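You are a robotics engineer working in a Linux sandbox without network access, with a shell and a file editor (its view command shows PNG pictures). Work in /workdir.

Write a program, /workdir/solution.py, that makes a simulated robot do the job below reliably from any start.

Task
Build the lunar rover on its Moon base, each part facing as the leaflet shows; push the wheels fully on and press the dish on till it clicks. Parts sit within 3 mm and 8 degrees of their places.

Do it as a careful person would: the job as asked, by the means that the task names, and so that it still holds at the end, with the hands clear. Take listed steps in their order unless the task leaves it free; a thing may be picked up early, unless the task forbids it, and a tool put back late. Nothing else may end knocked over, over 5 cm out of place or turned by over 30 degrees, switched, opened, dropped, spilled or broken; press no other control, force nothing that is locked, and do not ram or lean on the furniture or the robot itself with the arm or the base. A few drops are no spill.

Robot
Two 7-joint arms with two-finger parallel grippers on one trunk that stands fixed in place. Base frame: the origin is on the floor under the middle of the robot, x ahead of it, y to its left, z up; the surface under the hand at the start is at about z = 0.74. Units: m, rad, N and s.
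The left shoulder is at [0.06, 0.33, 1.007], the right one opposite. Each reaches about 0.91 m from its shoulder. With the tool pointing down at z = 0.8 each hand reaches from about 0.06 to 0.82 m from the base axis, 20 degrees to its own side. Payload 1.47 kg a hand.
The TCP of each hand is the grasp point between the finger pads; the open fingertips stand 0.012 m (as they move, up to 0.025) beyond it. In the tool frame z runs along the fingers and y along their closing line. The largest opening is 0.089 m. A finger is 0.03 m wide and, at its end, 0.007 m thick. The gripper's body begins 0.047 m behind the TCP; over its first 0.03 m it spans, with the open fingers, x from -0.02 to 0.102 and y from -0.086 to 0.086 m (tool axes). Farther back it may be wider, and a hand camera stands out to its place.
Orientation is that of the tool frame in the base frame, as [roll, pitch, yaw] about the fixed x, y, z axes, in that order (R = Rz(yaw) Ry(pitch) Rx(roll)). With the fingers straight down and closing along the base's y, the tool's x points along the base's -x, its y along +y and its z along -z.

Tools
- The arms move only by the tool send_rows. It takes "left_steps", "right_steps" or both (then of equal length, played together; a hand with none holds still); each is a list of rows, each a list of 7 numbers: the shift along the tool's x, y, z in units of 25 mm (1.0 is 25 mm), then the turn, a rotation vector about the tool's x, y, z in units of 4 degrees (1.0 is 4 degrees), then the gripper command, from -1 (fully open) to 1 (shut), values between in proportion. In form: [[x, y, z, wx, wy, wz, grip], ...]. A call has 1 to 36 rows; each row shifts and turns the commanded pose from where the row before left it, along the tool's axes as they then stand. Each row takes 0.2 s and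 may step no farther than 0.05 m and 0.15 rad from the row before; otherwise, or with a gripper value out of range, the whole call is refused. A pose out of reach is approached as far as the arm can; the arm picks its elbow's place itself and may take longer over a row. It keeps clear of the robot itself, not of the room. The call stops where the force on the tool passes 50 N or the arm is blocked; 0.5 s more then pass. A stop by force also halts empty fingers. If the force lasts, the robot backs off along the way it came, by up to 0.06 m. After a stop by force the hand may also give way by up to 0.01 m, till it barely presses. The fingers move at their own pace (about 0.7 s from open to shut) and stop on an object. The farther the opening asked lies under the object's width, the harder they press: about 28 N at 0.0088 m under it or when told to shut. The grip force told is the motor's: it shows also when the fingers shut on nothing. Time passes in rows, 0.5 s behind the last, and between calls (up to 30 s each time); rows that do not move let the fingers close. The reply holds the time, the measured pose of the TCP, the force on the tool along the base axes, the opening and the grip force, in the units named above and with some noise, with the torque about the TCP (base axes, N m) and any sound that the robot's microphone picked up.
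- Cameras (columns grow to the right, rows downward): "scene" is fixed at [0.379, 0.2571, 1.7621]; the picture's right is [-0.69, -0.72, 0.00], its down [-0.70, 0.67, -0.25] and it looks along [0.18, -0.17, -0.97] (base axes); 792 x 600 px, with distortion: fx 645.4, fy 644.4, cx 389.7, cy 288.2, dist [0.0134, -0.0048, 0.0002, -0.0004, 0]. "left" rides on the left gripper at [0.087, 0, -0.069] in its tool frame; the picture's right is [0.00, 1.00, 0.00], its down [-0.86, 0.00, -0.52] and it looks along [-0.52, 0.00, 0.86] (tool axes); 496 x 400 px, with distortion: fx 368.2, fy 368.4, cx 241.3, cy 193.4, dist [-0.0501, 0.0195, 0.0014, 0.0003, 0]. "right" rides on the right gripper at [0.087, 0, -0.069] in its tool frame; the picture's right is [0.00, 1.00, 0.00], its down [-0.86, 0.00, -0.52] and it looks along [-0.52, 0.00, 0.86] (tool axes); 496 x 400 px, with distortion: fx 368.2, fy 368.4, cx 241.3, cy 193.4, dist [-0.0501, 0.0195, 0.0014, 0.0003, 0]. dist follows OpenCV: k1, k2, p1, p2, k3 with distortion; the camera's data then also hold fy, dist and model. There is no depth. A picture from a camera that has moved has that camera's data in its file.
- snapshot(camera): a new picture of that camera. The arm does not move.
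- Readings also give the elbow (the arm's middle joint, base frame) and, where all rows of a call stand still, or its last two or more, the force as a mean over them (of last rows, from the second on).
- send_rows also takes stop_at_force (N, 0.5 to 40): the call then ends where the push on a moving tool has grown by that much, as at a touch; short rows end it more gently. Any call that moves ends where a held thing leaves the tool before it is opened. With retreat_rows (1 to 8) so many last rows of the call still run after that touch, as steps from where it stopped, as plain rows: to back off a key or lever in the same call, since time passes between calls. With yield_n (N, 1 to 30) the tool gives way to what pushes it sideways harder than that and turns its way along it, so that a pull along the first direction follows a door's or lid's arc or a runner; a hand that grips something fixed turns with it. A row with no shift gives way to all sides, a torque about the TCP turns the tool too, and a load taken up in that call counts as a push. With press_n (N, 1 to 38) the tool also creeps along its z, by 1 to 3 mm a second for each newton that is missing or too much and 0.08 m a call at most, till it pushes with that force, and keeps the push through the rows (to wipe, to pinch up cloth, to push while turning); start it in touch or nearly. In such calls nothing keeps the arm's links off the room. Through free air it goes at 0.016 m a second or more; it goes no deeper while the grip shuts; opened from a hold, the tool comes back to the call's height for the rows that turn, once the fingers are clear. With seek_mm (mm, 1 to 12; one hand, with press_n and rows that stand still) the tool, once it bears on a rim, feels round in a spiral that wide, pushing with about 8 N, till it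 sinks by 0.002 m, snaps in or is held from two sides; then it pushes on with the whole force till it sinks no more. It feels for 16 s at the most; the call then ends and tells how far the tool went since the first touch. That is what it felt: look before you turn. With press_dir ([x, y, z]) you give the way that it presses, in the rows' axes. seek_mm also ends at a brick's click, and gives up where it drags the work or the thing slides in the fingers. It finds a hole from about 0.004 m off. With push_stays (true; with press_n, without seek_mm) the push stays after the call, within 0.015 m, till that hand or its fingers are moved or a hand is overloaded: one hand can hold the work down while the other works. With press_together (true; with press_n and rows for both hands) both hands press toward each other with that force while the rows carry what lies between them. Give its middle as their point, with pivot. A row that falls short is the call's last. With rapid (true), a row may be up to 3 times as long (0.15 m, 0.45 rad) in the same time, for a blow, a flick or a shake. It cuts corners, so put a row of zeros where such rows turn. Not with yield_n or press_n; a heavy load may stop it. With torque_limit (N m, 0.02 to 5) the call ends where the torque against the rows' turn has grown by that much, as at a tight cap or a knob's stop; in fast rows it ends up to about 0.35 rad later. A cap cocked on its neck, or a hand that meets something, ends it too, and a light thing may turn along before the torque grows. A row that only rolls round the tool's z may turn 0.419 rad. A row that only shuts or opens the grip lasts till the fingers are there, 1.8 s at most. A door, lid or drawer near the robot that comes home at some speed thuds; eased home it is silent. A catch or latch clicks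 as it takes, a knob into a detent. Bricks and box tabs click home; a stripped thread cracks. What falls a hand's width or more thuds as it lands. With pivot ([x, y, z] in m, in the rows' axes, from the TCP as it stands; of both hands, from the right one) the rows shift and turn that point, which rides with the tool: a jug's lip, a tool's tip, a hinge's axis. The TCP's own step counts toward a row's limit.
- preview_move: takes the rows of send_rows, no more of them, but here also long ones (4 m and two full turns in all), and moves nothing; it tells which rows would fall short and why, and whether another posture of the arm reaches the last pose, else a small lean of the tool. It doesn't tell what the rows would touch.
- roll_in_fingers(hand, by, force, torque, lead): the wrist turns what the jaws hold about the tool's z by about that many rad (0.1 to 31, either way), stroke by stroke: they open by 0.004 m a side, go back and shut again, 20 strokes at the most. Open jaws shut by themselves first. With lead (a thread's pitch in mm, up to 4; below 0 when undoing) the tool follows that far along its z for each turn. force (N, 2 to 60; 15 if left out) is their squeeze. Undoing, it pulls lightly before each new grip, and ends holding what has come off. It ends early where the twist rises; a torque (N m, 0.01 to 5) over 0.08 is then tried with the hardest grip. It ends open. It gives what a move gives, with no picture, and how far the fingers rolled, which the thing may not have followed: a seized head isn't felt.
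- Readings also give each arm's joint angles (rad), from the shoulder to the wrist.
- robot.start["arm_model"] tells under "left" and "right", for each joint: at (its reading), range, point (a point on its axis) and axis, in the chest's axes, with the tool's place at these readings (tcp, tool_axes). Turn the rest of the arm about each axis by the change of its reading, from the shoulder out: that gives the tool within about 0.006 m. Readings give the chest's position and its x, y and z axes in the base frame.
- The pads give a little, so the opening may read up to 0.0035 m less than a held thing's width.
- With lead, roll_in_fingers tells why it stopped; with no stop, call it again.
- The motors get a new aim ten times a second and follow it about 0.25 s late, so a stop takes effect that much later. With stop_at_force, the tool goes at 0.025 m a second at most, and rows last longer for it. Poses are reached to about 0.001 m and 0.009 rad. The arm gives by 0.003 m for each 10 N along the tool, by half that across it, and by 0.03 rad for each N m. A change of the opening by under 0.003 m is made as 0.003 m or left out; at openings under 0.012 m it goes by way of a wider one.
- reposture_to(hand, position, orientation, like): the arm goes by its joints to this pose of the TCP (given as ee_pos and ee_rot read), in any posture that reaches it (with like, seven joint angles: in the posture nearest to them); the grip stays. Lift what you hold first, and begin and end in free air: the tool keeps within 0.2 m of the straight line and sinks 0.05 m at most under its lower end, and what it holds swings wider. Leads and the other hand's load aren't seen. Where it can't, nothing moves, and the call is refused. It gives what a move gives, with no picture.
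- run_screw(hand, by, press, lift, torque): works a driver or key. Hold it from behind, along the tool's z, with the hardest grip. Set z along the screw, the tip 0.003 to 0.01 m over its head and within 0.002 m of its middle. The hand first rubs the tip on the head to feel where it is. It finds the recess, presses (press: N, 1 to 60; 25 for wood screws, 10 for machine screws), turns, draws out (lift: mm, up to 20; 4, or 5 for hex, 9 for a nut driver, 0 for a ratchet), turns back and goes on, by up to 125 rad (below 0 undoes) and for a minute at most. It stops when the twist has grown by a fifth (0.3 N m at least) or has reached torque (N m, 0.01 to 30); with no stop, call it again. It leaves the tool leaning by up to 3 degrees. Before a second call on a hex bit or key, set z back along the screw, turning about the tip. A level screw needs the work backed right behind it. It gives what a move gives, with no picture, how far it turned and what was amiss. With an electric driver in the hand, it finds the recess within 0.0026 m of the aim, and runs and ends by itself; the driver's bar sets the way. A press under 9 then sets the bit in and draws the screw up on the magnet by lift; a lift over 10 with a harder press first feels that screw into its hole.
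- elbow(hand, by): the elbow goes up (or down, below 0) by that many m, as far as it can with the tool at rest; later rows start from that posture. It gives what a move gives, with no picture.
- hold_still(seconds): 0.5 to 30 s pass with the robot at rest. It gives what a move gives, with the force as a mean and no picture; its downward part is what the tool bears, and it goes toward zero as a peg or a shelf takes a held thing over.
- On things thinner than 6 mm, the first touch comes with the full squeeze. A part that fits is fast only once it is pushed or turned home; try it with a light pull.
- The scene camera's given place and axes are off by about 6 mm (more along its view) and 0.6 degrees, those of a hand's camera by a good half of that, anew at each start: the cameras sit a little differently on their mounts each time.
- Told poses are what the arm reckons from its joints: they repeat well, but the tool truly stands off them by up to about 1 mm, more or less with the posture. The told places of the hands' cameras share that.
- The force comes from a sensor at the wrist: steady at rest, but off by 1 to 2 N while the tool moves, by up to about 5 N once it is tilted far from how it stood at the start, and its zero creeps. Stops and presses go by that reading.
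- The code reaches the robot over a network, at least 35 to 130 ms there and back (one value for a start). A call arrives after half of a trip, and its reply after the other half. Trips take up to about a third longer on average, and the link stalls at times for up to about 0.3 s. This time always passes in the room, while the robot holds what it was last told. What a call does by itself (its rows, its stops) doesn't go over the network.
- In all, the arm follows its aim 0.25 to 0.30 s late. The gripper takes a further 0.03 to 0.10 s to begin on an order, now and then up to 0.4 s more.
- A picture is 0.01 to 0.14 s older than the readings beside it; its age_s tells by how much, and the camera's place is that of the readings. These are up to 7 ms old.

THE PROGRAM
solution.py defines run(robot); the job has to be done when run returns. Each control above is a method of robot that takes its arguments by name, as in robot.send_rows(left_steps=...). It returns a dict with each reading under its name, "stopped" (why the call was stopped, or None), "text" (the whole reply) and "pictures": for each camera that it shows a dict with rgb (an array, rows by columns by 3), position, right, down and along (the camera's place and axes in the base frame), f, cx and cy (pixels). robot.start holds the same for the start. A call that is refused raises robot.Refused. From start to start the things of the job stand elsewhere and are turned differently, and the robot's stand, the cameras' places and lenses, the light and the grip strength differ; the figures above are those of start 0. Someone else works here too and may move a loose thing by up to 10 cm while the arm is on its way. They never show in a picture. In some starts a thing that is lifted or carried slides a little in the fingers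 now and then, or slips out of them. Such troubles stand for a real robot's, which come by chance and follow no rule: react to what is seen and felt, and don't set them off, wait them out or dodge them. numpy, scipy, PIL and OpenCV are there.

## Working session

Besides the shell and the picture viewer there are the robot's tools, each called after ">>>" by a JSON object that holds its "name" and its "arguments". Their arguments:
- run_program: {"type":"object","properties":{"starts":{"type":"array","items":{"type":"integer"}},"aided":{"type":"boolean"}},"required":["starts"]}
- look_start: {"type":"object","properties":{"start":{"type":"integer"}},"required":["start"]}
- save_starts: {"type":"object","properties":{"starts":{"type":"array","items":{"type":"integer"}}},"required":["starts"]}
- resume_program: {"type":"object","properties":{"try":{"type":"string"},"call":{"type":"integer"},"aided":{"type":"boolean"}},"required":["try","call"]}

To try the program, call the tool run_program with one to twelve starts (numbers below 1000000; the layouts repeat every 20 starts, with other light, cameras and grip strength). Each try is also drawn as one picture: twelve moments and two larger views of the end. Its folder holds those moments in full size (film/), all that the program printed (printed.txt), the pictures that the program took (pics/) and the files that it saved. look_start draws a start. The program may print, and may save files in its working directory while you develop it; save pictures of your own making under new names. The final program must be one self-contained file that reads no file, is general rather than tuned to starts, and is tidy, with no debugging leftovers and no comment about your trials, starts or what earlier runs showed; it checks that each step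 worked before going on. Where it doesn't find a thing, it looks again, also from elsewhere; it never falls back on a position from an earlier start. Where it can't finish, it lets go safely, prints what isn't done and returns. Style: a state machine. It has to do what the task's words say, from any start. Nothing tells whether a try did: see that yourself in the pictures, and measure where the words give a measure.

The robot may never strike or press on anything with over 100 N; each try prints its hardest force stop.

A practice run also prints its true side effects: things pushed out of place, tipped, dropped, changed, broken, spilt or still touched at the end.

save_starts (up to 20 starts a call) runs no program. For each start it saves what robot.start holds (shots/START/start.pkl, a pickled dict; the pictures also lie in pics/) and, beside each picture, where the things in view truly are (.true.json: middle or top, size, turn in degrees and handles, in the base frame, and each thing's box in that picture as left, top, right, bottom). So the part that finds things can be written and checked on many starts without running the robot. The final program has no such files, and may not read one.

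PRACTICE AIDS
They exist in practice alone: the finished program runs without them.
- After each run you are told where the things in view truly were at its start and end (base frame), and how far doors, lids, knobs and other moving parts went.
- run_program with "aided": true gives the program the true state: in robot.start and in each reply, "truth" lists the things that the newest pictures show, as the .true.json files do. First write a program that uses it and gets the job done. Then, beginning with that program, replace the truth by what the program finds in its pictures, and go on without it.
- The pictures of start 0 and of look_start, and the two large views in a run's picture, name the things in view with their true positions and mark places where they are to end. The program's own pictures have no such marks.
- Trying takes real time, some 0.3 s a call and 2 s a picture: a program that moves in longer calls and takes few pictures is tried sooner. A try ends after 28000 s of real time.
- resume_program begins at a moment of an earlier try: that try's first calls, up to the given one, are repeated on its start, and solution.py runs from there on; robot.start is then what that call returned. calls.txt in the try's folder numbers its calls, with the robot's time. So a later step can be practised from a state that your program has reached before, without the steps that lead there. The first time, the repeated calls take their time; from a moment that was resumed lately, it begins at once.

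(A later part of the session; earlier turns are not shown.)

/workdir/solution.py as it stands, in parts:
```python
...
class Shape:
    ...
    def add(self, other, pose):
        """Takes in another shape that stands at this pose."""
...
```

```bash
cd /workdir; sed -n 80,330p solution.py
```

```text
class Shape:
    """A part's surface, given in mm and kept in m: triangles that hide things, edges that show."""

    def __init__(self):
        self.tris = np.zeros((0, 3, 3))
        self.tri_paint = np.zeros(0, int)
        self.ends = np.zeros((0, 2, 3))
        self.normals = np.zeros((0, 2, 3))
        self.crease = np.zeros(0)
        self.outline = np.zeros(0)
        self.decals = []

    def _edges(self, start, end, normal_a, normal_b, crease, outline):
        count = len(start)
        self.ends = np.r_[self.ends, np.stack([start, end], 1)]
        self.normals = np.r_[self.normals, np.stack([normal_a, normal_b], 1)]
        self.crease = np.r_[self.crease, np.broadcast_to(crease, count)]
        self.outline = np.r_[self.outline, np.broadcast_to(outline, count)]

    def loft(self, rings, paint, crease=0.5, outline=1.0):
        """A solid through rings of equally many points; crease and outline weigh its edges."""
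        a = np.array(rings, float) * MM
        b = np.roll(a, -1, 1)
        centres = np.broadcast_to(a.mean(1, keepdims=True), a.shape)
        tris = np.concatenate([np.stack(corners, -2).reshape(-1, 3, 3) for corners in (
            (a[:-1], b[:-1], b[1:]), (a[:-1], b[1:], a[1:]),
            (centres[0], b[0], a[0]), (centres[-1], a[-1], b[-1]))])
        if np.linalg.det(tris).sum() < 0:
            return self.loft(np.array(rings)[:, ::-1], paint, crease, outline)
        side = unit(np.cross(b[1:] - a[:-1], a[1:] - b[:-1]))
        first = unit(np.cross(b[0] - centres[0], a[0] - centres[0]))
        last = unit(np.cross(a[-1] - centres[-1], b[-1] - centres[-1]))
        faces = np.concatenate([first[None], side, last[None]])
        for edge in ((a, b, faces[:-1], faces[1:]), (a[:-1], a[1:], side, np.roll(side, 1, 1))):
            start, end, one, other = (item.reshape(-1, 3) for item in edge)
            sharp = np.sum(one * other, 1) < np.cos(35 * DEG)
            self._edges(start, end, one, other, crease * sharp, outline)
        self.tris = np.r_[self.tris, tris]
        self.tri_paint = np.r_[self.tri_paint, np.full(len(tris), paint)]
        return self

    def box(self, x, y, z, paint, **weights):
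        corners = [(x[0], y[0]), (x[1], y[0]), (x[1], y[1]), (x[0], y[1])]
        return self.loft([[(u, v, w) for u, v in corners] for w in z], paint, **weights)

    def lathe(self, profile, paint, centre=(0, 0, 0), axis=2, sides=20, **weights):
        """A turned solid; the profile lists (radius, place along the axis)."""
        return self.loft([circle(r, h, axis, sides) + centre for r, h in profile], paint, **weights)

    def mark(self, points, normal, weight=1.0, closed=False):
        """A painted line on a face with that normal."""
        points = np.array(points, float) * MM
        start, end = (points, np.roll(points, -1, 0)) if closed else (points[:-1], points[1:])
        normal = np.broadcast_to(normal, start.shape)
        self._edges(start, end, normal, normal, weight, 0.0)
        return self

    def decal(self, middle, halves, paint):
        """Another paint on the faces within a box."""
        self.decals.append((np.array(middle) * MM, np.array(halves) * MM, paint))
        return self

    def add(self, other, pose):
        """Takes in another shape that stands at this pose."""
        self.tris = np.r_[self.tris, apply(pose, other.tris)]
        self.ends = np.r_[self.ends, apply(pose, other.ends)]
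        self.normals = np.r_[self.normals, other.normals @ pose[:3, :3].T]
        for name in ("tri_paint", "crease", "outline"):
            setattr(self, name, np.r_[getattr(self, name), getattr(other, name)])
        return self

    def scatter(self, count):
        """Points spread evenly over the surface, and the triangle of each."""
        sides = self.tris[:, 1:] - self.tris[:, :1]
        area = np.cumsum(np.linalg.norm(np.cross(sides[:, 0], sides[:, 1]), axis=1))
        index = np.searchsorted(area, (np.arange(count) + 0.5) / count * area[-1])
        shares = np.arange(count)[:, None] * (0.7548777, 0.5698403) % 1
        shares = np.where(shares.sum(1, keepdims=True) > 1, 1 - shares, shares)
        return self.tris[index, 0] + np.einsum("nk,nki->ni", shares, sides[index]), index

    @cached_property
    def cloud(self):
        """Points on the faces and edges, about 3 mm apart."""
        along = np.linspace(self.ends[:, 0], self.ends[:, 1], 60).reshape(-1, 3)
        points = np.r_[along, self.scatter(12000)[0]]
        return points[np.unique(np.round(points / (3 * MM)), axis=0, return_index=True)[1]]

    @cached_property
    def specks(self):
        """A few points on the faces, with their normals and paints."""
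        points, index = self.scatter(500)
        sides, paints = self.tris[index, 1:] - self.tris[index, :1], self.tri_paint[index]
        for middle, halves, paint in self.decals:
            paints[np.all(np.abs(points - middle) < halves, 1)] = paint
        return points, unit(np.cross(sides[:, 0], sides[:, 1])), paints

    @cached_property
    def middle(self):
        return (self.cloud.min(0) + self.cloud.max(0)) / 2


def circle(radius, height, axis=2, sides=20):
    angle = (np.arange(sides) + 0.5) * 2 * np.pi / sides
    radius = radius * (1 + (np.pi / sides) ** 2 / 3)
    ring = np.c_[radius * np.cos(angle), radius * np.sin(angle), np.full(sides, height)]
    return np.roll(ring, (axis + 1) % 3, axis=1)


def span(middle, size):
    return middle - size / 2, middle + size / 2


def hidden(points, tris, margin=0.4 * MM):
    """Which points lie behind the triangles; all in camera axes."""
    if not len(points) or not len(tris):
        return np.zeros(len(points), bool)
    flat = tris[..., :2] / np.maximum(tris[..., 2:], 1e-3)
    seen = points[:, :2] / points[:, 2:]
    near = np.all((flat.max(1) >= seen.min(0)) & (flat.min(1) <= seen.max(0)), 1)
    tris = tris[near & (tris[..., 2].min(1) > 0.01)]
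    tris = tris[np.linalg.det(tris) < -1e-13]
    if not len(tris):
        return np.zeros(len(points), bool)
    dual = inverse(tris).astype(np.float32)
    points = (points - margin * unit(points)).astype(np.float32)
    a, b, c = (points @ dual[:, :, k].T for k in range(3))
    return np.any((a >= 0) & (b >= 0) & (c >= 0) & (a + b + c > 1), 1)


# ---------------------------------------------------------------- the kit
# Every part has its origin under the middle of its socket; +y is the rover's rear.

def trapezoid(front_half, rear_half, front, rear, z):
    return [(-front_half, front, z), (front_half, front, z), (rear_half, rear, z), (-rear_half, rear, z)]


def base_shape():
    shape = Shape().box((-84.9, 84.9), (-124.5, 124.5), (0, 15), GREY, crease=1.0)
    shape.loft([trapezoid(16.8, 27.1, -45.8, 40.1, 15), trapezoid(16.8, 27.1, -45.8, 40.1, 31.3),
                trapezoid(13.8, 23.1, -42.4, 36.6, 31.3), trapezoid(12.4, 21.7, -41, 35.2, 29.9),
                trapezoid(12.4, 21.7, -41, 35.2, 15)], BLACK)
    for x, y, radius in ((-66.9, 97.4, 9.7), (-18.6, 86.1, 6.6), (-18.2, 61.8, 7.5), (-34.4, 44.4, 8.6),
                         (47.2, 75.2, 9.5), (-53.2, 7.3, 6), (37.7, -52.7, 4.6), (-60.6, -90, 5.7),
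                         (16.8, -106.4, 9.4)):
        shape.mark(circle(radius, 15, 2, 12) + (x, y, 0), EZ, 0.5, closed=True)
    return shape


def chassis_shape():
    shape = Shape().box((-42.4, 42.4), (-114.9, 99.9), (26.4, 33.7), GREY)
    shape.loft([trapezoid(11.5, 20.5, -40, 34, z) for z in (0, 26.4)], BLACK, crease=0, outline=0.1)
    stud, faint = (33.7, 44), {"crease": 0.4, "outline": 0.4}
    for side in (-1, 1):
        for y in (-68, 68):
            shape.lathe([(3, side * 46.2), (3, side * 65.6), (2, side * 66.6)], GREY, (0, y, 30), 0, 12, crease=0)
            shape.lathe([(3.9, side * 42.4), (3.9, side * 46.2)], BLACK, (0, y, 30), 0, 12)
            shape.box(span(side * 33, 6.8), span(y, 12.8), stud, GREY, **faint)
        shape.box(span(side * 21, 15.8), span(22, 9.8), stud, GREY, **faint)
    shape.box(span(0, 13.8), span(-20, 6.8), stud, GREY, **faint)
    shape.box(span(24, 7.9), span(-103, 7.9), stud, GREY, **faint)
    shape.lathe([(4.4, stud[0]), (4.4, stud[1])], GREY, (-24, -103, 0), 2, 12, **faint)
    shape.box(span(0, 29.2), (-79.7, -44.6), (33.7, 51.7), GOLD)
    shape.box(span(0, 29.7), (60.3, 93.7), (33.7, 51.6), GREY, **faint)
    for y in (66.1, 69.1, 85.1, 88.1):
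        shape.mark([(-15, y, 51.9), (15, y, 51.9)], EZ)
    return shape


def wheel_shape():
    shape = Shape().lathe([(18.4, -5), (18.4, -8.6), (24.5, -8.6), (26.8, -6.6), (26.8, 6.6), (24.5, 8.6),
                           (18.4, 8.6), (18.4, 5)], BLACK, axis=0, sides=36, crease=0)
    shape.lathe([(7, -8.1), (7, 8.1)], GREY, axis=0, sides=16, crease=0.2, outline=0.2)
    for halves in ((17.5, 6), (13.5, 13.5), (6, 17.5)):
        shape.decal((0, 0, 0), (5.1, *halves), GREY)
    for side in (-1, 1):
        shape.mark(circle(18.4, side * 8.6, 0, 24), side * EX, closed=True)
        shape.mark(circle(3.1, side * 8.1, 0, 12), side * EX, closed=True)
    return shape


def fender_shape():
    shape = Shape().box(span(0, 14.7), span(0, 21.8), (0, 28.3), ORANGE)
    section = ((7.2, 29.7), (33, 29.7), (33, 32.5), (7.2, 32.5))
    return shape.loft([[(x, r * np.sin(a), r * np.cos(a) - 4.2) for x, r in section]
                       for a in np.linspace(-59.4, 59.4, 17) * DEG], ORANGE, crease=0.2)


def seat_shape():
    shape = Shape().box(span(0, 30), span(0, 26), (0, 12), GREY, crease=0.3, outline=0.4)
    shape.box(span(0, 33.5), (-16.5, 16.8), (12, 16.3), BLUE, crease=0.3)
    shape.box(span(0, 33.3), (11.5, 16.9), (16.3, 45), BLUE, crease=0.3)
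    for y in (-9.75, -7.45, 1.25, 3.55):
        shape.mark([(-16.7, y, 16.5), (16.7, y, 16.5)], EZ)
    for z in (25.15, 27.45, 35.05, 37.35):
        shape.mark([(-16.7, 11.2, z), (16.7, 11.2, z)], -EY, 0.5)
        shape.mark([(-16.7, 17.2, z), (16.7, 17.2, z)], EY, 0.5)
    return shape


def console_shape():
    shape = Shape().box(span(0, 23.7), span(0, 15.8), (0, 22.5), BLACK, crease=0.1)
    shape.box(span(0, 27.5), span(0, 15.6), (22.5, 41), BLACK, crease=0.2)
    shape.decal((0, 0, 41), (14, 8, 0.1), GREY)
    for x in (-7, 7):
        shape.mark(circle(4.8, 41, 2, 12) * (1, 0.83, 1) + (x, 2.4, 0), EZ, closed=True)
        shape.mark(circle(4.7, 7.8, 1, 12) + (x, 0, 34.2), EY, closed=True)
        shape.decal((x, 2.4, 41), (4.3, 3.6, 0.1), WHITE).decal((x, 7.8, 34.2), (4.3, 0.1, 4.3), WHITE)
    for x in (-9.2, -3.1, 3.1, 9.2):
        shape.mark(circle(2.4, 41, 2, 4) * (1, 0.83, 1) + (x, -4.8, 0), EZ, 0.5, closed=True)
    return shape


def camera_shape():
    shape = Shape().box(span(0, 17.9), span(0, 17.9), (0, 11.6), GREY)
    shape.box(span(0, 8.5), span(0, 8), (11.6, 22.4), GREY, crease=0.2, outline=0.5)
    shape.box(span(0, 15.4), (-9.7, 13.7), (22.4, 37.4), GOLD)
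    return shape.lathe([(5.6, -9.7), (5.6, -20.7)], BLACK, (0, 0, 29.9), 1, 16, crease=0.2)


def mast_shape():
    shape = Shape().lathe([(9.5, 0), (9.5, 12), (5.9, 12), (5.9, 55), (8, 55), (8, 58), (4, 58), (4, 65.2)], WHITE)
    for z in (34.3, 38):
        ring = circle(6.1, z, 2, 16)
        shape.mark(ring, unit((ring + np.roll(ring, -1, 0)) * (1, 1, 0)), 1.5, closed=True)
    return shape


def dish_shape():
    shape = Shape().lathe([(8.9, 0), (8.9, 11)], GREY)
    shape.lathe([(8.9, 11), (17.4, 12), (27, 18.1), (27, 20.8), (17.4, 14.5), (6, 11.9)], GOLD, sides=36, crease=0.3)
    return shape.lathe([(6, 11.9), (6, 32.6)], GREY)


SHAPES = {"base": base_shape(), "chassis": chassis_shape(), "wheel": wheel_shape(), "fender": fender_shape(),
          "seat": seat_shape(), "console": console_shape(), "camera": camera_shape(), "mast": mast_shape(),
          "dish": dish_shape()}
ROUND = {"wheel": EX, "mast": EZ, "dish": EZ}
TABLE = 0.740
FLOORS = (TABLE, TABLE + 4 * MM)  # the table's top and the trays' floor


@lru_cache(None)
def symmetries(kind):
    """The turns that leave a part looking as before."""
    if kind not in ROUND:
        return np.eye(4)[None]
    return np.array([frame(rotation=rot(EZ * flip * DEG) @ rot(ROUND[kind] * angle * DEG))
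                     for flip in ((0, 180) if kind == "wheel" else (0,)) for angle in range(0, 360, 15)])
```

View /workdir/runs/036_start413/pics/787_left.png

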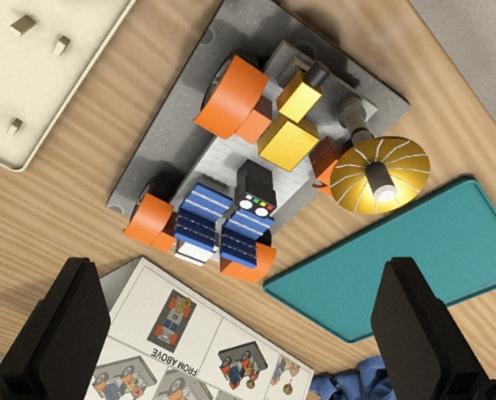

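>>> {"name": "run_program", "arguments": {"starts": [417,418,423,425,429,431]}}

```text
start 417: the program ran to its end; ended at 1024 s after 772 calls; force stops 0; side effects: none; picture: runs/037_start417/film.png
truly, at the start (base frame, m): moon base middle [0.635, 0.009, 0.756], turned -64.0 degrees; rover chassis middle [0.559, 0.32, 0.77], turned -81.0 degrees; rover wheel middle [0.495, -0.197, 0.77], turned -109.0 degrees; orange fender middle [0.585, -0.203, 0.758], turned -92.0 degrees; rover wheel middle [0.493, -0.247, 0.77], turned -109.0 degrees; orange fender middle [0.582, -0.276, 0.758], turned -92.0 degrees; rover wheel middle [0.491, -0.297, 0.77], turned -109.0 degrees; orange fender middle [0.68, -0.207, 0.758], turned -92.0 degrees; rover wheel middle [0.489, -0.347, 0.77], turned -109.0 degrees; orange fender middle [0.677, -0.28, 0.758], turned -92.0 degrees; blue rover seat middle [0.563, 0.207, 0.767], turned -81.0 degrees; blue rover seat middle [0.628, 0.217, 0.767], turned -81.0 degrees; black console middle [0.503, 0.201, 0.764], turned -81.0 degrees; gold camera middle [0.691, 0.226, 0.763], turned -81.0 degrees; antenna mast middle [0.683, -0.358, 0.777], turned -92.0 degrees; gold dish antenna middle [0.589, -0.352, 0.761], turned -92.0 degrees
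truly, at the end (base frame, m): moon base middle [0.635, 0.009, 0.756], turned -64.0 degrees; rover chassis middle [0.628, 0.005, 0.782], turned -64.0 degrees; rover wheel middle [0.671, 0.088, 0.786], turned 6.0 degrees; orange fender middle [0.716, -0.003, 0.804], turned -64.0 degrees; rover wheel middle [0.55, 0.028, 0.786], turned -6.0 degrees; orange fender middle [0.675, 0.08, 0.804], turned 116.0 degrees; rover wheel middle [0.598, -0.071, 0.786], turned -5.0 degrees; orange fender middle [0.553, 0.02, 0.804], turned 116.0 degrees; rover wheel middle [0.72, -0.011, 0.786], turned 26.0 degrees; orange fender middle [0.594, -0.063, 0.804], turned -64.0 degrees; blue rover seat middle [0.664, 0.0, 0.813], turned -64.0 degrees; blue rover seat middle [0.645, 0.037, 0.813], turned -64.0 degrees; black console middle [0.617, 0.0, 0.81], turned -65.0 degrees; gold camera middle [0.55, -0.06, 0.809], turned -64.0 degrees; antenna mast middle [0.532, -0.015, 0.823], turned -69.0 degrees; gold dish antenna middle [0.532, -0.015, 0.865], turned 40.0 degrees
The rover is built.

start 418: the program ran to its end; ended at 986 s after 742 calls; force stops 0; side effects: none; picture: runs/037_start418/film.png
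truly, at the start (base frame, m): moon base middle [0.53, 0.025, 0.756], turned -78.0 degrees; rover chassis middle [0.469, 0.379, 0.77], turned -87.0 degrees; rover wheel middle [0.39, -0.15, 0.77], turned -100.0 degrees; orange fender middle [0.48, -0.149, 0.758], turned -87.0 degrees; rover wheel middle [0.393, -0.2, 0.77], turned -100.0 degrees; orange fender middle [0.484, -0.222, 0.758], turned -87.0 degrees; rover wheel middle [0.395, -0.25, 0.77], turned -100.0 degrees; orange fender middle [0.575, -0.144, 0.758], turned -87.0 degrees; rover wheel middle [0.398, -0.3, 0.77], turned -100.0 degrees; orange fender middle [0.57, -0.229, 0.759], turned -2.0 degrees; blue rover seat middle [0.463, 0.266, 0.767], turned -87.0 degrees; blue rover seat middle [0.528, 0.27, 0.767], turned -87.0 degrees; black console middle [0.403, 0.266, 0.764], turned -87.0 degrees; gold camera middle [0.593, 0.274, 0.763], turned -87.0 degrees; antenna mast middle [0.592, -0.294, 0.777], turned -87.0 degrees; gold dish antenna middle [0.497, -0.296, 0.761], turned -87.0 degrees
truly, at the end (base frame, m): moon base middle [0.53, 0.025, 0.756], turned -78.0 degrees; rover chassis middle [0.523, 0.023, 0.782], turned -79.0 degrees; rover wheel middle [0.475, -0.042, 0.786], turned -20.0 degrees; orange fender middle [0.606, -0.007, 0.804], turned -79.0 degrees; rover wheel middle [0.586, 0.092, 0.786], turned -14.0 degrees; orange fender middle [0.588, 0.084, 0.804], turned 101.0 degrees; rover wheel middle [0.608, -0.015, 0.786], turned -9.0 degrees; orange fender middle [0.473, -0.034, 0.804], turned -79.0 degrees; rover wheel middle [0.453, 0.065, 0.786], turned -20.0 degrees; orange fender middle [0.455, 0.057, 0.804], turned 101.0 degrees; blue rover seat middle [0.556, 0.009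, 0.813], turned -79.0 degrees; blue rover seat middle [0.548, 0.05, 0.813], turned -79.0 degrees; black console middle [0.511, 0.021, 0.81], turned -79.0 degrees; gold camera middle [0.431, -0.02, 0.809], turned -79.0 degrees; antenna mast middle [0.424, 0.028, 0.823], turned 103.0 degrees; gold dish antenna middle [0.424, 0.028, 0.865], turned -43.0 degrees
The rover is built.

start 423: the program ran to its end; ended at 1114 s after 831 calls; force stops 0; side effects: none; picture: runs/037_start423/film.png
truly, at the start (base frame, m): moon base middle [0.481, 0.18, 0.756], turned -96.0 degrees; rover chassis middle [0.429, 0.481, 0.77], turned -96.0 degrees; rover wheel middle [0.345, -0.04, 0.77], turned -106.0 degrees; orange fender middle [0.435, -0.043, 0.758], turned -90.0 degrees; rover wheel middle [0.345, -0.09, 0.77], turned -106.0 degrees; orange fender middle [0.435, -0.116, 0.758], turned -90.0 degrees; rover wheel middle [0.345, -0.14, 0.77], turned -106.0 degrees; orange fender middle [0.53, -0.043, 0.758], turned -90.0 degrees; rover wheel middle [0.345, -0.19, 0.77], turned -106.0 degrees; orange fender middle [0.53, -0.116, 0.758], turned -90.0 degrees; blue rover seat middle [0.405, 0.371, 0.767], turned -96.0 degrees; blue rover seat middle [0.47, 0.364, 0.767], turned -96.0 degrees; black console middle [0.346, 0.38, 0.764], turned -96.0 degrees; gold camera middle [0.534, 0.358, 0.763], turned -96.0 degrees; antenna mast middle [0.54, -0.193, 0.777], turned -90.0 degrees; gold dish antenna middle [0.445, -0.191, 0.761], turned -90.0 degrees
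truly, at the end (base frame, m): moon base middle [0.481, 0.18, 0.756], turned -96.0 degrees; rover chassis middle [0.474, 0.181, 0.782], turned -96.0 degrees; rover wheel middle [0.543, 0.119, 0.786], turned -26.0 degrees; orange fender middle [0.544, 0.127, 0.804], turned -96.0 degrees; rover wheel middle [0.408, 0.133, 0.786], turned -37.0 degrees; orange fender middle [0.409, 0.141, 0.804], turned -96.0 degrees; rover wheel middle [0.42, 0.242, 0.786], turned -37.0 degrees; orange fender middle [0.554, 0.219, 0.804], turned 84.0 degrees; rover wheel middle [0.555, 0.228, 0.786], turned -26.0 degrees; orange fender middle [0.419, 0.234, 0.804], turned 84.0 degrees; blue rover seat middle [0.501, 0.157, 0.813], turned -96.0 degrees; blue rover seat middle [0.505, 0.199, 0.813], turned -96.0 degrees; black console middle [0.461, 0.182, 0.81], turned -96.0 degrees; gold camera middle [0.373, 0.167, 0.809], turned -96.0 degrees; antenna mast middle [0.381, 0.215, 0.823], turned 160.0 degrees; gold dish antenna middle [0.381, 0.215, 0.865], turned 23.0 degrees
chassis: not where it was
The rover is built.

start 425: the program ran to its end; ended at 1425 s after 1049 calls; force stops 0; side effects: none; picture: runs/037_start425/film.png
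truly, at the start (base frame, m): moon base middle [0.67, 0.124, 0.756], turned 79.0 degrees; rover chassis middle [0.614, 0.425, 0.77], turned -78.0 degrees; rover wheel middle [0.537, -0.114, 0.77], turned -106.0 degrees; orange fender middle [0.627, -0.108, 0.758], turned -84.0 degrees; rover wheel middle [0.542, -0.164, 0.77], turned -106.0 degrees; orange fender middle [0.634, -0.18, 0.758], turned -84.0 degrees; rover wheel middle [0.547, -0.213, 0.77], turned -106.0 degrees; orange fender middle [0.721, -0.098, 0.758], turned -84.0 degrees; rover wheel middle [0.552, -0.263, 0.77], turned -106.0 degrees; orange fender middle [0.728, -0.171, 0.758], turned -84.0 degrees; blue rover seat middle [0.625, 0.313, 0.767], turned -78.0 degrees; blue rover seat middle [0.689, 0.326, 0.767], turned -78.0 degrees; black console middle [0.566, 0.303, 0.764], turned -78.0 degrees; gold camera middle [0.752, 0.34, 0.763], turned -78.0 degrees; antenna mast middle [0.746, -0.247, 0.777], turned -84.0 degrees; gold dish antenna middle [0.664, -0.265, 0.761], turned 153.0 degrees
truly, at the end (base frame, m): moon base middle [0.67, 0.124, 0.756], turned 79.0 degrees; rover chassis middle [0.677, 0.123, 0.782], turned 78.0 degrees; rover wheel middle [0.725, 0.057, 0.786], turned -12.0 degrees; orange fender middle [0.727, 0.065, 0.804], turned -102.0 degrees; rover wheel middle [0.748, 0.164, 0.786], turned -12.0 degrees; orange fender middle [0.594, 0.092, 0.804], turned -102.0 degrees; rover wheel middle [0.614, 0.192, 0.786], turned -12.0 degrees; orange fender middle [0.613, 0.183, 0.804], turned 78.0 degrees; rover wheel middle [0.592, 0.084, 0.786], turned 144.0 degrees; orange fender middle [0.746, 0.156, 0.804], turned 78.0 degrees; blue rover seat middle [0.644,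 0.108, 0.813], turned 78.0 degrees; blue rover seat middle [0.652, 0.149, 0.813], turned 78.0 degrees; black console middle [0.689, 0.12, 0.81], turned 78.0 degrees; gold camera middle [0.779, 0.126, 0.809], turned 78.0 degrees; antenna mast middle [0.766, 0.079, 0.823], turned -125.0 degrees; gold dish antenna middle [0.766, 0.079, 0.865], turned 99.0 degrees
seat: the grip failed
console: didn't go on
console: didn't go on
The rover is built.

start 429: the program ran to its end; ended at 1598 s after 1102 calls; force stops 0; side effects: none; picture: runs/037_start429/film.png
truly, at the start (base frame, m): moon base middle [0.637, 0.01, 0.756], turned -152.0 degrees; rover chassis middle [0.597, 0.342, 0.77], turned 83.0 degrees; rover wheel middle [0.495, -0.19, 0.77], turned -108.0 degrees; orange fender middle [0.585, -0.193, 0.758], turned -90.0 degrees; rover wheel middle [0.495, -0.24, 0.77], turned -108.0 degrees; orange fender middle [0.585, -0.266, 0.758], turned -90.0 degrees; rover wheel middle [0.495, -0.29, 0.77], turned -108.0 degrees; orange fender middle [0.68, -0.193, 0.758], turned -90.0 degrees; rover wheel middle [0.495, -0.34, 0.77], turned -108.0 degrees; orange fender middle [0.68, -0.266, 0.758], turned -90.0 degrees; blue rover seat middle [0.572, 0.221, 0.767], turned -92.0 degrees; blue rover seat middle [0.637, 0.218, 0.767], turned -92.0 degrees; black console middle [0.512, 0.226, 0.764], turned -92.0 degrees; gold camera middle [0.701, 0.216, 0.763], turned -92.0 degrees; antenna mast middle [0.69, -0.343, 0.777], turned -90.0 degrees; gold dish antenna middle [0.596, -0.35, 0.761], turned 136.0 degrees
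truly, at the end (base frame, m): moon base middle [0.637, 0.01, 0.756], turned -152.0 degrees; rover chassis middle [0.633, 0.017, 0.782], turned -152.0 degrees; rover wheel middle [0.717, -0.024, 0.786], turned -63.0 degrees; orange fender middle [0.627, -0.071, 0.804], turned -152.0 degrees; rover wheel middle [0.654, 0.096, 0.786], turned -96.0 degrees; orange fender middle [0.71, -0.028, 0.804], turned 28.0 degrees; rover wheel middle [0.557, 0.046, 0.786], turned -95.0 degrees; orange fender middle [0.647, 0.092, 0.804], turned 28.0 degrees; rover wheel middle [0.62, -0.075, 0.786], turned -85.0 degrees; orange fender middle [0.564, 0.049, 0.804], turned -152.0 degrees; blue rover seat middle [0.629, -0.019, 0.813], turned -152.0 degrees; blue rover seat middle [0.666, 0.001, 0.813], turned -153.0 degrees; black console middle [0.628, 0.028, 0.81], turned -153.0 degrees; gold camera middle [0.566, 0.094, 0.809], turned -152.0 degrees; antenna mast middle [0.611, 0.113, 0.823], turned -106.0 degrees; gold dish antenna middle [0.611, 0.113, 0.865], turned -127.0 degrees
wheel: the way was cut short
wheel: the way was cut short
The rover is built.

start 431: the program ran to its end; ended at 1074 s after 783 calls; force stops 0; side effects: none; picture: runs/037_start431/film.png
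truly, at the start (base frame, m): moon base middle [0.393, 0.096, 0.756], turned -114.0 degrees; rover chassis middle [0.414, 0.399, 0.77], turned -83.0 degrees; rover wheel middle [0.345, -0.09, 0.77], turned -112.0 degrees; orange fender middle [0.435, -0.093, 0.758], turned -90.0 degrees; rover wheel middle [0.345, -0.14, 0.77], turned -112.0 degrees; orange fender middle [0.435, -0.166, 0.758], turned -90.0 degrees; rover wheel middle [0.345, -0.19, 0.77], turned -112.0 degrees; orange fender middle [0.53, -0.093, 0.758], turned -90.0 degrees; rover wheel middle [0.345, -0.24, 0.77], turned -112.0 degrees; orange fender middle [0.53, -0.166, 0.758], turned -90.0 degrees; blue rover seat middle [0.415, 0.287, 0.767], turned -83.0 degrees; blue rover seat middle [0.48, 0.294, 0.767], turned -83.0 degrees; black console middle [0.355, 0.283, 0.764], turned -83.0 degrees; gold camera middle [0.544, 0.302, 0.763], turned -83.0 degrees; antenna mast middle [0.54, -0.243, 0.777], turned -90.0 degrees; gold dish antenna middle [0.47, -0.237, 0.761], turned -18.0 degrees
truly, at the end (base frame, m): moon base middle [0.393, 0.096, 0.756], turned -114.0 degrees; rover chassis middle [0.386, 0.099, 0.782], turned -114.0 degrees; rover wheel middle [0.353, 0.174, 0.786], turned -57.0 degrees; orange fender middle [0.35, 0.166, 0.804], turned 66.0 degrees; rover wheel middle [0.432, 0.018, 0.786], turned -45.0 degrees; orange fender middle [0.474, 0.111, 0.804], turned 66.0 degrees; rover wheel middle [0.309, 0.074, 0.786], turned -53.0 degrees; orange fender middle [0.436, 0.026, 0.804], turned -114.0 degrees; rover wheel middle [0.477, 0.118, 0.786], turned 156.0 degrees; orange fender middle [0.312, 0.081, 0.804], turned -114.0 degrees; blue rover seat middle [0.405,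 0.068, 0.813], turned -114.0 degrees; blue rover seat middle [0.422, 0.106, 0.813], turned -115.0 degrees; black console middle [0.375, 0.104, 0.81], turned -114.0 degrees; gold camera middle [0.286, 0.118, 0.809], turned -114.0 degrees; antenna mast middle [0.309, 0.16, 0.823], turned -115.0 degrees; gold dish antenna middle [0.309, 0.16, 0.865], turned -13.0 degrees
chassis: slid in the fingers
The rover is built.
```

```bash
mkdir -p /tmp/chk && cd /tmp/chk && cat > m.py <<'EOF'
import numpy as np
# x y z yaw: base; chassis; 4 wheels; 4 fenders; 2 seats; console; camera; mast; dish  (end truth of runs 036, 037)
D = {
401:"587 32 756 -105;580 34 782 -105;507 -4 786 0;667 68 786 0;639 -38 786 0;535 102 786 0;664 60 804 75;509 5 804 -105;641 -30 804 -105;533 94 804 75;603 7 813 -105;613 47 813 -105;567 37 810 -105;478 36 809 -105;494 82 823 0;494 82 865 0",
404:"595 64 756 -102;588 66 782 -102;673 104 786 0;541 133 786 0;517 25 786 0;650 -4 786 0;671 95 804 78;519 34 804 -102;651 5 804 -102;539 124 804 78;621 80 813 -103;612 40 813 -102;576 69 810 -102;486 64 809 -102;499 110 823 0;499 110 865 0",
412:"505 21 756 57;511 17 782 57;532 -62 786 0;418 12 786 0;478 104 786 0;592 30 786 0;473 97 804 57;423 19 804 -123;537 -55 804 -123;587 23 804 57;475 16 813 58;498 51 813 57;522 10 810 57;607 -16 809 57;579 -55 823 0;579 -55 865 0",
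413:"520 39 756 -81;512 38 782 -80;443 82 786 0;461 -26 786 0;577 105 786 0;595 -3 786 0;445 74 804 100;460 -18 804 -80;594 5 804 -80;579 96 804 100;538 63 813 -81;544 22 813 -81;500 36 810 -81;418 -2 809 -80;413 46 823 0;413 46 865 0",
415:"525 37 756 -104;517 39 782 -104;578 -32 786 0;603 74 786 0;471 106 786 0;446 0 786 0;579 -24 804 -104;447 8 804 -104;469 98 804 76;601 66 804 76;551 52 813 -104;541 11 813 -104;505 41 810 -104;416 38 809 -104;430 85 823 0;430 85 865 0",
416:"537 -41 756 -86;529 -42 782 -86;601 18 786 0;466 9 786 0;472 -100 786 0;608 -92 786 0;607 -83 804 -86;466 1 804 94;472 -92 804 -86;602 10 804 94;560 -61 813 -87;558 -19 813 -86;517 -43 810 -87;432 -72 809 -86;433 -24 823 0;433 -24 865 0",
417:"635 9 756 -64;628 5 782 -64;671 88 786 0;550 28 786 0;598 -71 786 0;720 -11 786 0;716 -3 804 -64;675 80 804 116;553 20 804 116;594 -63 804 -64;664 0 813 -64;645 37 813 -64;617 0 810 -65;550 -60 809 -64;532 -15 823 0;532 -15 865 0",
418:"530 25 756 -78;523 23 782 -79;475 -42 786 0;586 92 786 0;608 -15 786 0;453 65 786 0;606 -7 804 -79;588 84 804 101;473 -34 804 -79;455 57 804 101;556 9 813 -79;548 50 813 -79;511 21 810 -79;431 -20 809 -79;424 28 823 0;424 28 865 0",
423:"481 180 756 -96;474 181 782 -96;543 119 786 0;408 133 786 0;420 242 786 0;555 228 786 0;544 127 804 -96;409 141 804 -96;554 219 804 84;419 234 804 84;501 157 813 -96;505 199 813 -96;461 182 810 -96;373 167 809 -96;381 215 823 0;381 215 865 0",
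425:"670 124 756 79;677 123 782 78;725 57 786 0;748 164 786 0;614 192 786 0;592 84 786 0;727 65 804 -102;594 92 804 -102;613 183 804 78;746 156 804 78;644 108 813 78;652 149 813 78;689 120 810 78;779 126 809 78;766 79 823 0;766 79 865 0",
429:"637 10 756 -152;633 17 782 -152;717 -24 786 0;654 96 786 0;557 46 786 0;620 -75 786 0;627 -71 804 -152;710 -28 804 28;647 92 804 28;564 49 804 -152;629 -19 813 -152;666 1 813 -153;628 28 810 -153;566 94 809 -152;611 113 823 0;611 113 865 0",
431:"393 96 756 -114;386 99 782 -114;353 174 786 0;432 18 786 0;309 74 786 0;477 118 786 0;350 166 804 66;474 111 804 66;436 26 804 -114;312 81 804 -114;405 68 813 -114;422 106 813 -115;375 104 810 -114;286 118 809 -114;309 160 823 0;309 160 865 0"}
kinds = ["chassis"]+["wheel"]*4+["fender"]*4+["seat"]*2+["console","camera","mast","dish"]
want = {"chassis":(0,-7.5,782),"wheel":(54.6,68,786),"fender":(46.2,68,804),"seat":(21,22,813),"console":(0,-20,810),"camera":(24,-106.5,809),"mast":(-24,-103,823),"dish":(-24,-103,865)}
for s,t in D.items():
    a=np.array([r.split() for r in t.split(";")],float); b=a[0]; y=np.radians(b[3]); c,n=np.cos(y),np.sin(y)
    worst,wy,slots=(0,""),0,set()
    for k,p in zip(kinds,a[1:]):
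        d=p[:2]-b[:2]; l=np.array([c*d[0]+n*d[1],-n*d[0]+c*d[1],p[2]]); w=np.array(want[k],float)
        if k in("wheel","fender"): w[:2]*=np.sign(l[:2])
        if k=="seat": w[0]*=np.sign(l[0])
        slots.add((k,*w[:2])); worst=max(worst,(np.linalg.norm(l-w),k))
        if k not in("wheel","mast","dish"):
            wy=max(wy,abs((p[3]-b[3]-(180 if k=="fender" and l[0]<0 else 0)+180)%360-180))
    print(s,"places filled",len(slots),"worst %.1f mm (%s)"%worst,"worst turn %.0f deg"%wy)
EOF
python3 m.py; cd /workdir; md5sum solution.py runs/03[67]_*/solution.py | awk '{print $1}' | sort | uniq -c; sed -n 2140,2200p solution.py; for r in 425 429; do ls runs/037_start$r/pics | grep png | tail -3; done; head -5 runs/037_start429/calls.txt
```

```text
401 places filled 15 worst 1.2 mm (fender) worst turn 0 deg
404 places filled 15 worst 1.9 mm (wheel) worst turn 1 deg
412 places filled 15 worst 1.0 mm (camera) worst turn 1 deg
413 places filled 15 worst 2.2 mm (wheel) worst turn 1 deg
415 places filled 15 worst 1.5 mm (camera) worst turn 0 deg
416 places filled 15 worst 1.4 mm (wheel) worst turn 1 deg
417 places filled 15 worst 1.2 mm (wheel) worst turn 1 deg
418 places filled 15 worst 1.5 mm (fender) worst turn 1 deg
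423 places filled 15 worst 1.2 mm (fender) worst turn 0 deg
425 places filled 15 worst 1.9 mm (mast) worst turn 1 deg
429 places filled 15 worst 1.6 mm (wheel) worst turn 1 deg
431 places filled 15 worst 1.0 mm (wheel) worst turn 1 deg
     13 abaa446b05cd6f3510da8b6675a7d749
                arm.spread(0)
                if -3.5 * MM < arm.opening - SHAFT < 1.5 * MM:
                    self.pressing = presser, mast.pose @ push
                    return self.press
            self.unhand(arm)
        self.failures.append(tools[0])
        return self.setback("the mast couldn't be held", self.inspect)

    def press(self):
        """Presses the dish down on the held mast until it clicks."""
        arm, tool = self.pressing
        holder = self.other(arm)
        arm.set_grip(0)
        self.clicked = self.travel(arm, tool) and arm.touch(tool) and press_home(holder, arm)
        self.make_way(holder)
        self.unhand(holder)
        if self.clicked:
            return self.inspect
        self.failures.append(holder.aim @ inverse(STAND_OFF))
        return self.setback("didn't click", self.inspect)

    def inspect(self):
        """Looks at the rover from two sides and judges every part on it afresh."""
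        views = []
        for arm in self.arms:
            tool = lookout(arm, self.base.middle + EZ * 0.04, 0.3, 42, self.room(), roll=70 * DEG)
            view = self.look_from(arm, arm.home if tool is None else tool)
            if self.places[0].done:
                pose = self.find_rover(view, (4, 4, 1, 1, 1, 3))
            else:
                pose, support = locate(self.base.shape, self.base.pose, view, STANDING, self.built)
                pose = pose if support > SEEN else None
            if pose is not None:
                view.tool = self.base.pose @ inverse(pose) @ view.tool
                views.append(view)
        if not views:
            if not self.places[0].done:
                self.forget(self.places[0])
            return self.setback("the rover isn't where it was", self.survey)
        for place in self.places:
            if place.part and not (place.done and place.host == "base"):
                shown = max(painted(place.part.shape, self.seat(place), view, self.things(place.part))[1]
                            for view in views)
                if shown > 0.25 and not self.judge(place, views):
                    self.forget(place)
        self.inspected = True
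        return self.survey if self.missing(self.loose) else self.choose

    def finish(self):
        """Tells what is left undone and takes the hands clear."""
        undone = [place.kind for place in self.places if not place.done] + ["the dish's click"] * (not self.clicked)
        print("Not done: " + ", ".join(undone) if undone else "The rover is built.")
        if self.held is not None:
            self.set_down()
        self.make_way(self.arms[0])
        for arm in self.arms:
            self.travel(arm, arm.home)


def run(robot):
    Builder(robot).run()
983_right.png
991_right.png
995_right.png
969_left.png
981_left.png
994_right.png
1 2.6 s reposture_to
2 5.0 s reposture_to
3 5.8 s send_rows
4 7.2 s reposture_to
5 8.1 s send_rows
```

View /workdir/runs/037_start425/film.png

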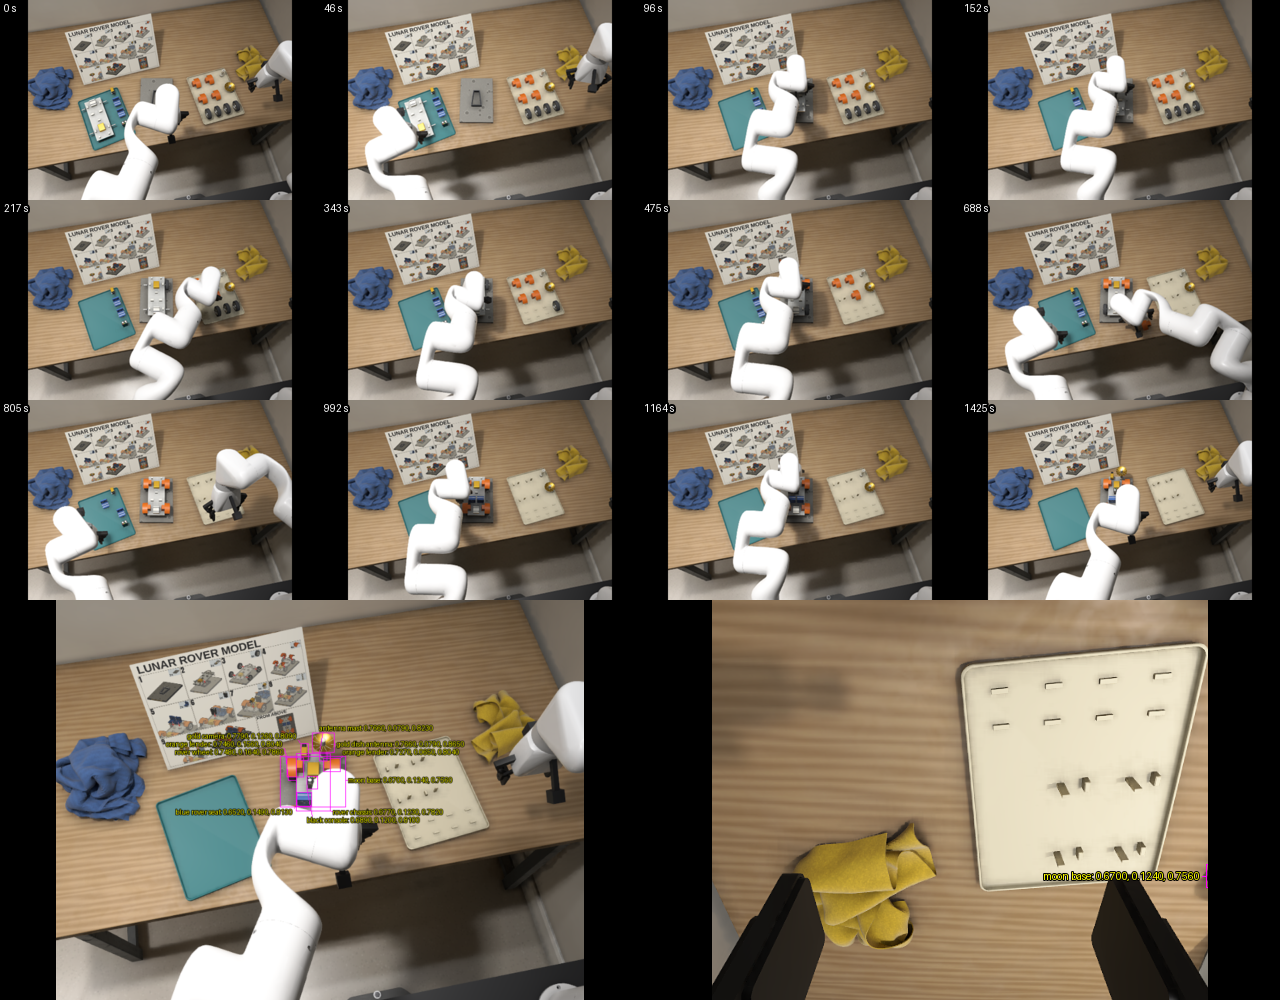

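View /workdir/runs/037_start429/film.png

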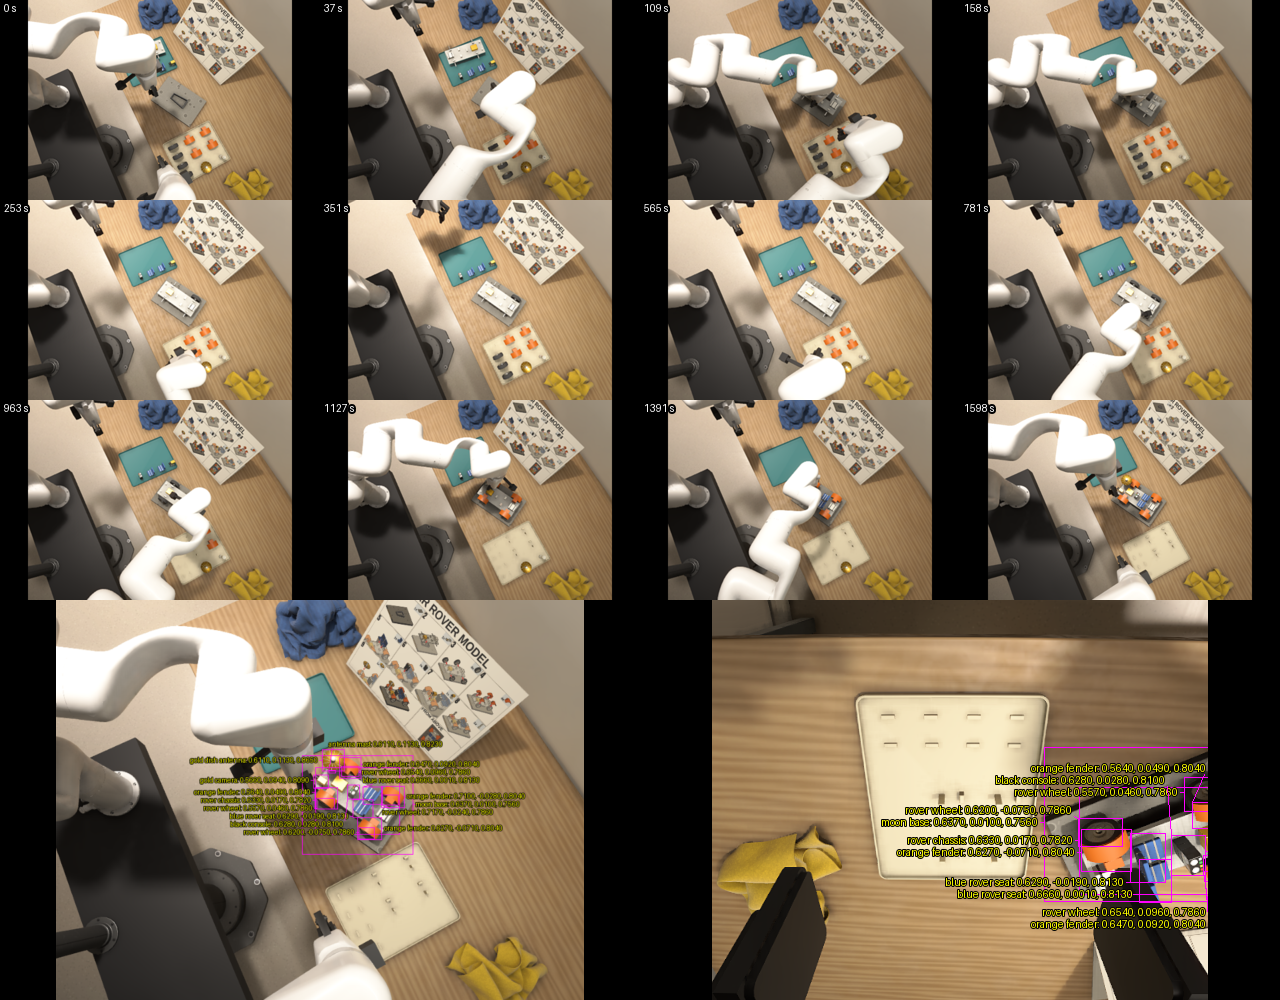

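```bash
cd /workdir; grep -n -B22 -A3 '"the grip failed"' solution.py; grep -n -B12 -A2 'the way was cut short' solution.py; grep -n -A34 '^def press_home' solution.py; grep -n -B12 -A2 'slid in the fingers' solution.py
```

```text
1967-        return self.grasp if shift < 0.008 and turn < 10 * DEG and clear > MM / 2 else self.choose
1968-
1969-    def grasp(self):
1970-        """Comes down round the part, grips it, and sees how it sits in the fingers."""
1971-        arm, thing, grip = self.move.arm, self.move.thing, self.move.grip
1972-        tool = self.move.start @ grip.pose
1973-        above = shifted(tool, -tool[:3, 2] * (arm.aim[2, 3] - tool[2, 3]) / -tool[2, 2])
1974-        arm.set_grip(grip.opening(SPREAD))
1975-        arm.glide(above, above, above)
1976-        if not arm.glide(tool, pace=0.005, stop_at_force=4):
1977-            arm.glide(above)
1978-            self.failures.append(tool)
1979-            return self.give_up(thing, "the fingers met something")
1980-        arm.settle(tool)
1981-        arm.spread(0)
1982-        view = arm.look()
1983-        thing.pose = shifted(self.move.start, view.tool[:3, 1] * (view.tool[:3, 1] @ (view.tool - tool)[:3, 3]))
1984-        pose, support = locate_in(frame(thing.middle), thing, view, (3, 3, 0.1, 0.1, 0.1, 3), reach=8)
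1985-        if support < SEEN or not -3.5 * MM < view.opening - grip.width < 2 * MM:
1986-            arm.spread(grip.opening(SPREAD))
1987-            arm.glide(above)
1988-            self.failures.append(tool)
1989:            return self.give_up(thing, "the grip failed")
1990-        thing.pose, self.held = pose, inverse(view.tool) @ pose
1991-        if thing in self.loose:
1992-            self.loose.remove(thing)
1992-            self.loose.remove(thing)
1993-            return self.carry
1994-        self.forget(self.place)
1995-        short, aside, turn = self.error(self.place, pose)
1996-        on_its_way = self.target is self.place and short < self.place.depth and aside < 3 * MM and turn < 20 * DEG
1997-        return self.insert if on_its_way else self.draw_back
1998-
1999-    def carry(self):
2000-        """Takes the part to above where it goes; for the chassis, which hides its socket, the other hand watches."""
2001-        arm, watcher = self.move.arm, self.other(self.move.arm)
2002-        self.make_way(arm)
2003-        if not self.travel(arm, self.tool_for(self.target.depth + GATE)):
2004:            return self.setback("the way was cut short", self.put_aside)
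2005-        if self.target.host == "base":
2006-            tool = lookout(watcher, self.base.middle, 0.40, 45, self.room(), arm.balls(arm.aim))
1254:def press_home(holder, presser):
1255-    """Presses harder step by step while the holder stays put and bears it; tells whether it clicked."""
1256-    arms, starts, clicked = (holder, presser), (holder.aim, presser.aim), False
1257-    level, lowest = shifted(holder.tool, EZ * MM), presser.tool[2, 3] - 7 * MM
1258-    for _ in range(50):
1259-        hold, load = (arm.force - arm.zero for arm in arms)
1260-        if clicked or load[2] > MAX_PRESS or load[2] + hold[2] > MAX_PRESS / 3 or presser.tool[2, 3] < lowest:
1261-            break
1262-        clicked = together(arms, [holder.aim @ nudge(0.7 * twist_of(inverse(holder.tool) @ level)),
1263-                                  shifted(presser.aim, load * (1, 1, 0) * GIVE / 2 - EZ * 0.8 * MM)])
1264-    together(arms, starts, rows=10)
1265-    holder.aim, presser.aim = holder.tool, presser.tool
1266-    return clicked
1267-
1268-
1269-# ---------------------------------------------------------------- grips and their planning
1270-
1271-# Where each part can be held: closing axis, middle of the grip (mm), width (mm), and a cost.
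1272-HOLDS = {
1273-    "chassis": [(EX, (0, -6, 30), 84.8, 0)],
1274-    "wheel": [(EY, (0, 0, 0), 53.4, 0), (EX, (0, 0, 20), 17.2, 4)],
1275-    "fender": [(EX, (12.8, 0, 26.5), 40.4, 0), (EY, (-1, 0, 23), 21.8, 1)],
1276-    "seat": [(EY, (0, 14.2, 40), 5.6, 0), (EY, (0, 0.2, 14.2), 33.4, 1), (EX, (0, 14, 36), 33.4, 2)],
1277-    "console": [(EY, (0, 0, 34), 15.6, 0), (EX, (0, 0, 34), 27.5, 0.5)],
1278-    "camera": [(EX, (0, 2, 32), 15.4, 0), (EY, (0, -3.5, 30), 34.4, 2)],
1279-    "mast": [(EY, (0, 0, 28), 11.8, 0), (EY, (0, 0, 56.5), 16, 3)],
1280-    "dish": [(EY, (0, 0, 29), 12, 0), (EY, (0, 0, 19.5), 54, 12)],
1281-}
1282-# Holds for parts that have fallen over.
1283-SPARE_HOLDS = {
1284-    "chassis": [(EX, (0, y, 30), 84.8, 3) for y in (-40, 30)],
1285-    "wheel": [(EY, (4, 0, 0), 53.4, 2)],
1286-    "fender": [(EY, (x, 0, 12.3), 56, 4) for x in (14, 27)] + [(EZ, (2, 0, 14.15), 28.3, 3), (EY, (-1, 0, 6), 21.8, 3)],
1287-    "seat": [hold for s in (-1, 1) for hold in ((EX, (0, 10 * s, 14), 33.4, 3), (EY, (10 * s, 14.2, 38), 5.6, 2),
1288-                                                (EY, (9 * s, 0.2, 14.2), 33.4, 3))],
2011-    def align(self):
2012-        """Looks and corrects until the part stands right before where it goes."""
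2013-        arm = self.move.arm
2014-        for _ in range(5):
2015-            view = arm.look()
2016-            if not self.measure_held(view):
2017-                return self.setback("not seen in the fingers", self.put_aside)
2018-            if not self.measure_host(view):
2019-                return self.setback("its place isn't where it was", self.put_aside)
2020-            shift, turn = gap_between(inverse(self.held), self.move.grip.pose)
2021-            if shift > 5 * MM or turn > 5 * DEG:
2022-                onward = self.carry if self.replan([self.target], EASY) else self.put_aside
2023:                return self.setback("slid in the fingers", onward)
2024-            gate = self.tool_for(self.target.depth + GATE)
2025-            near = gap_between(gate, arm.tool)[0] < 2 * MM
```

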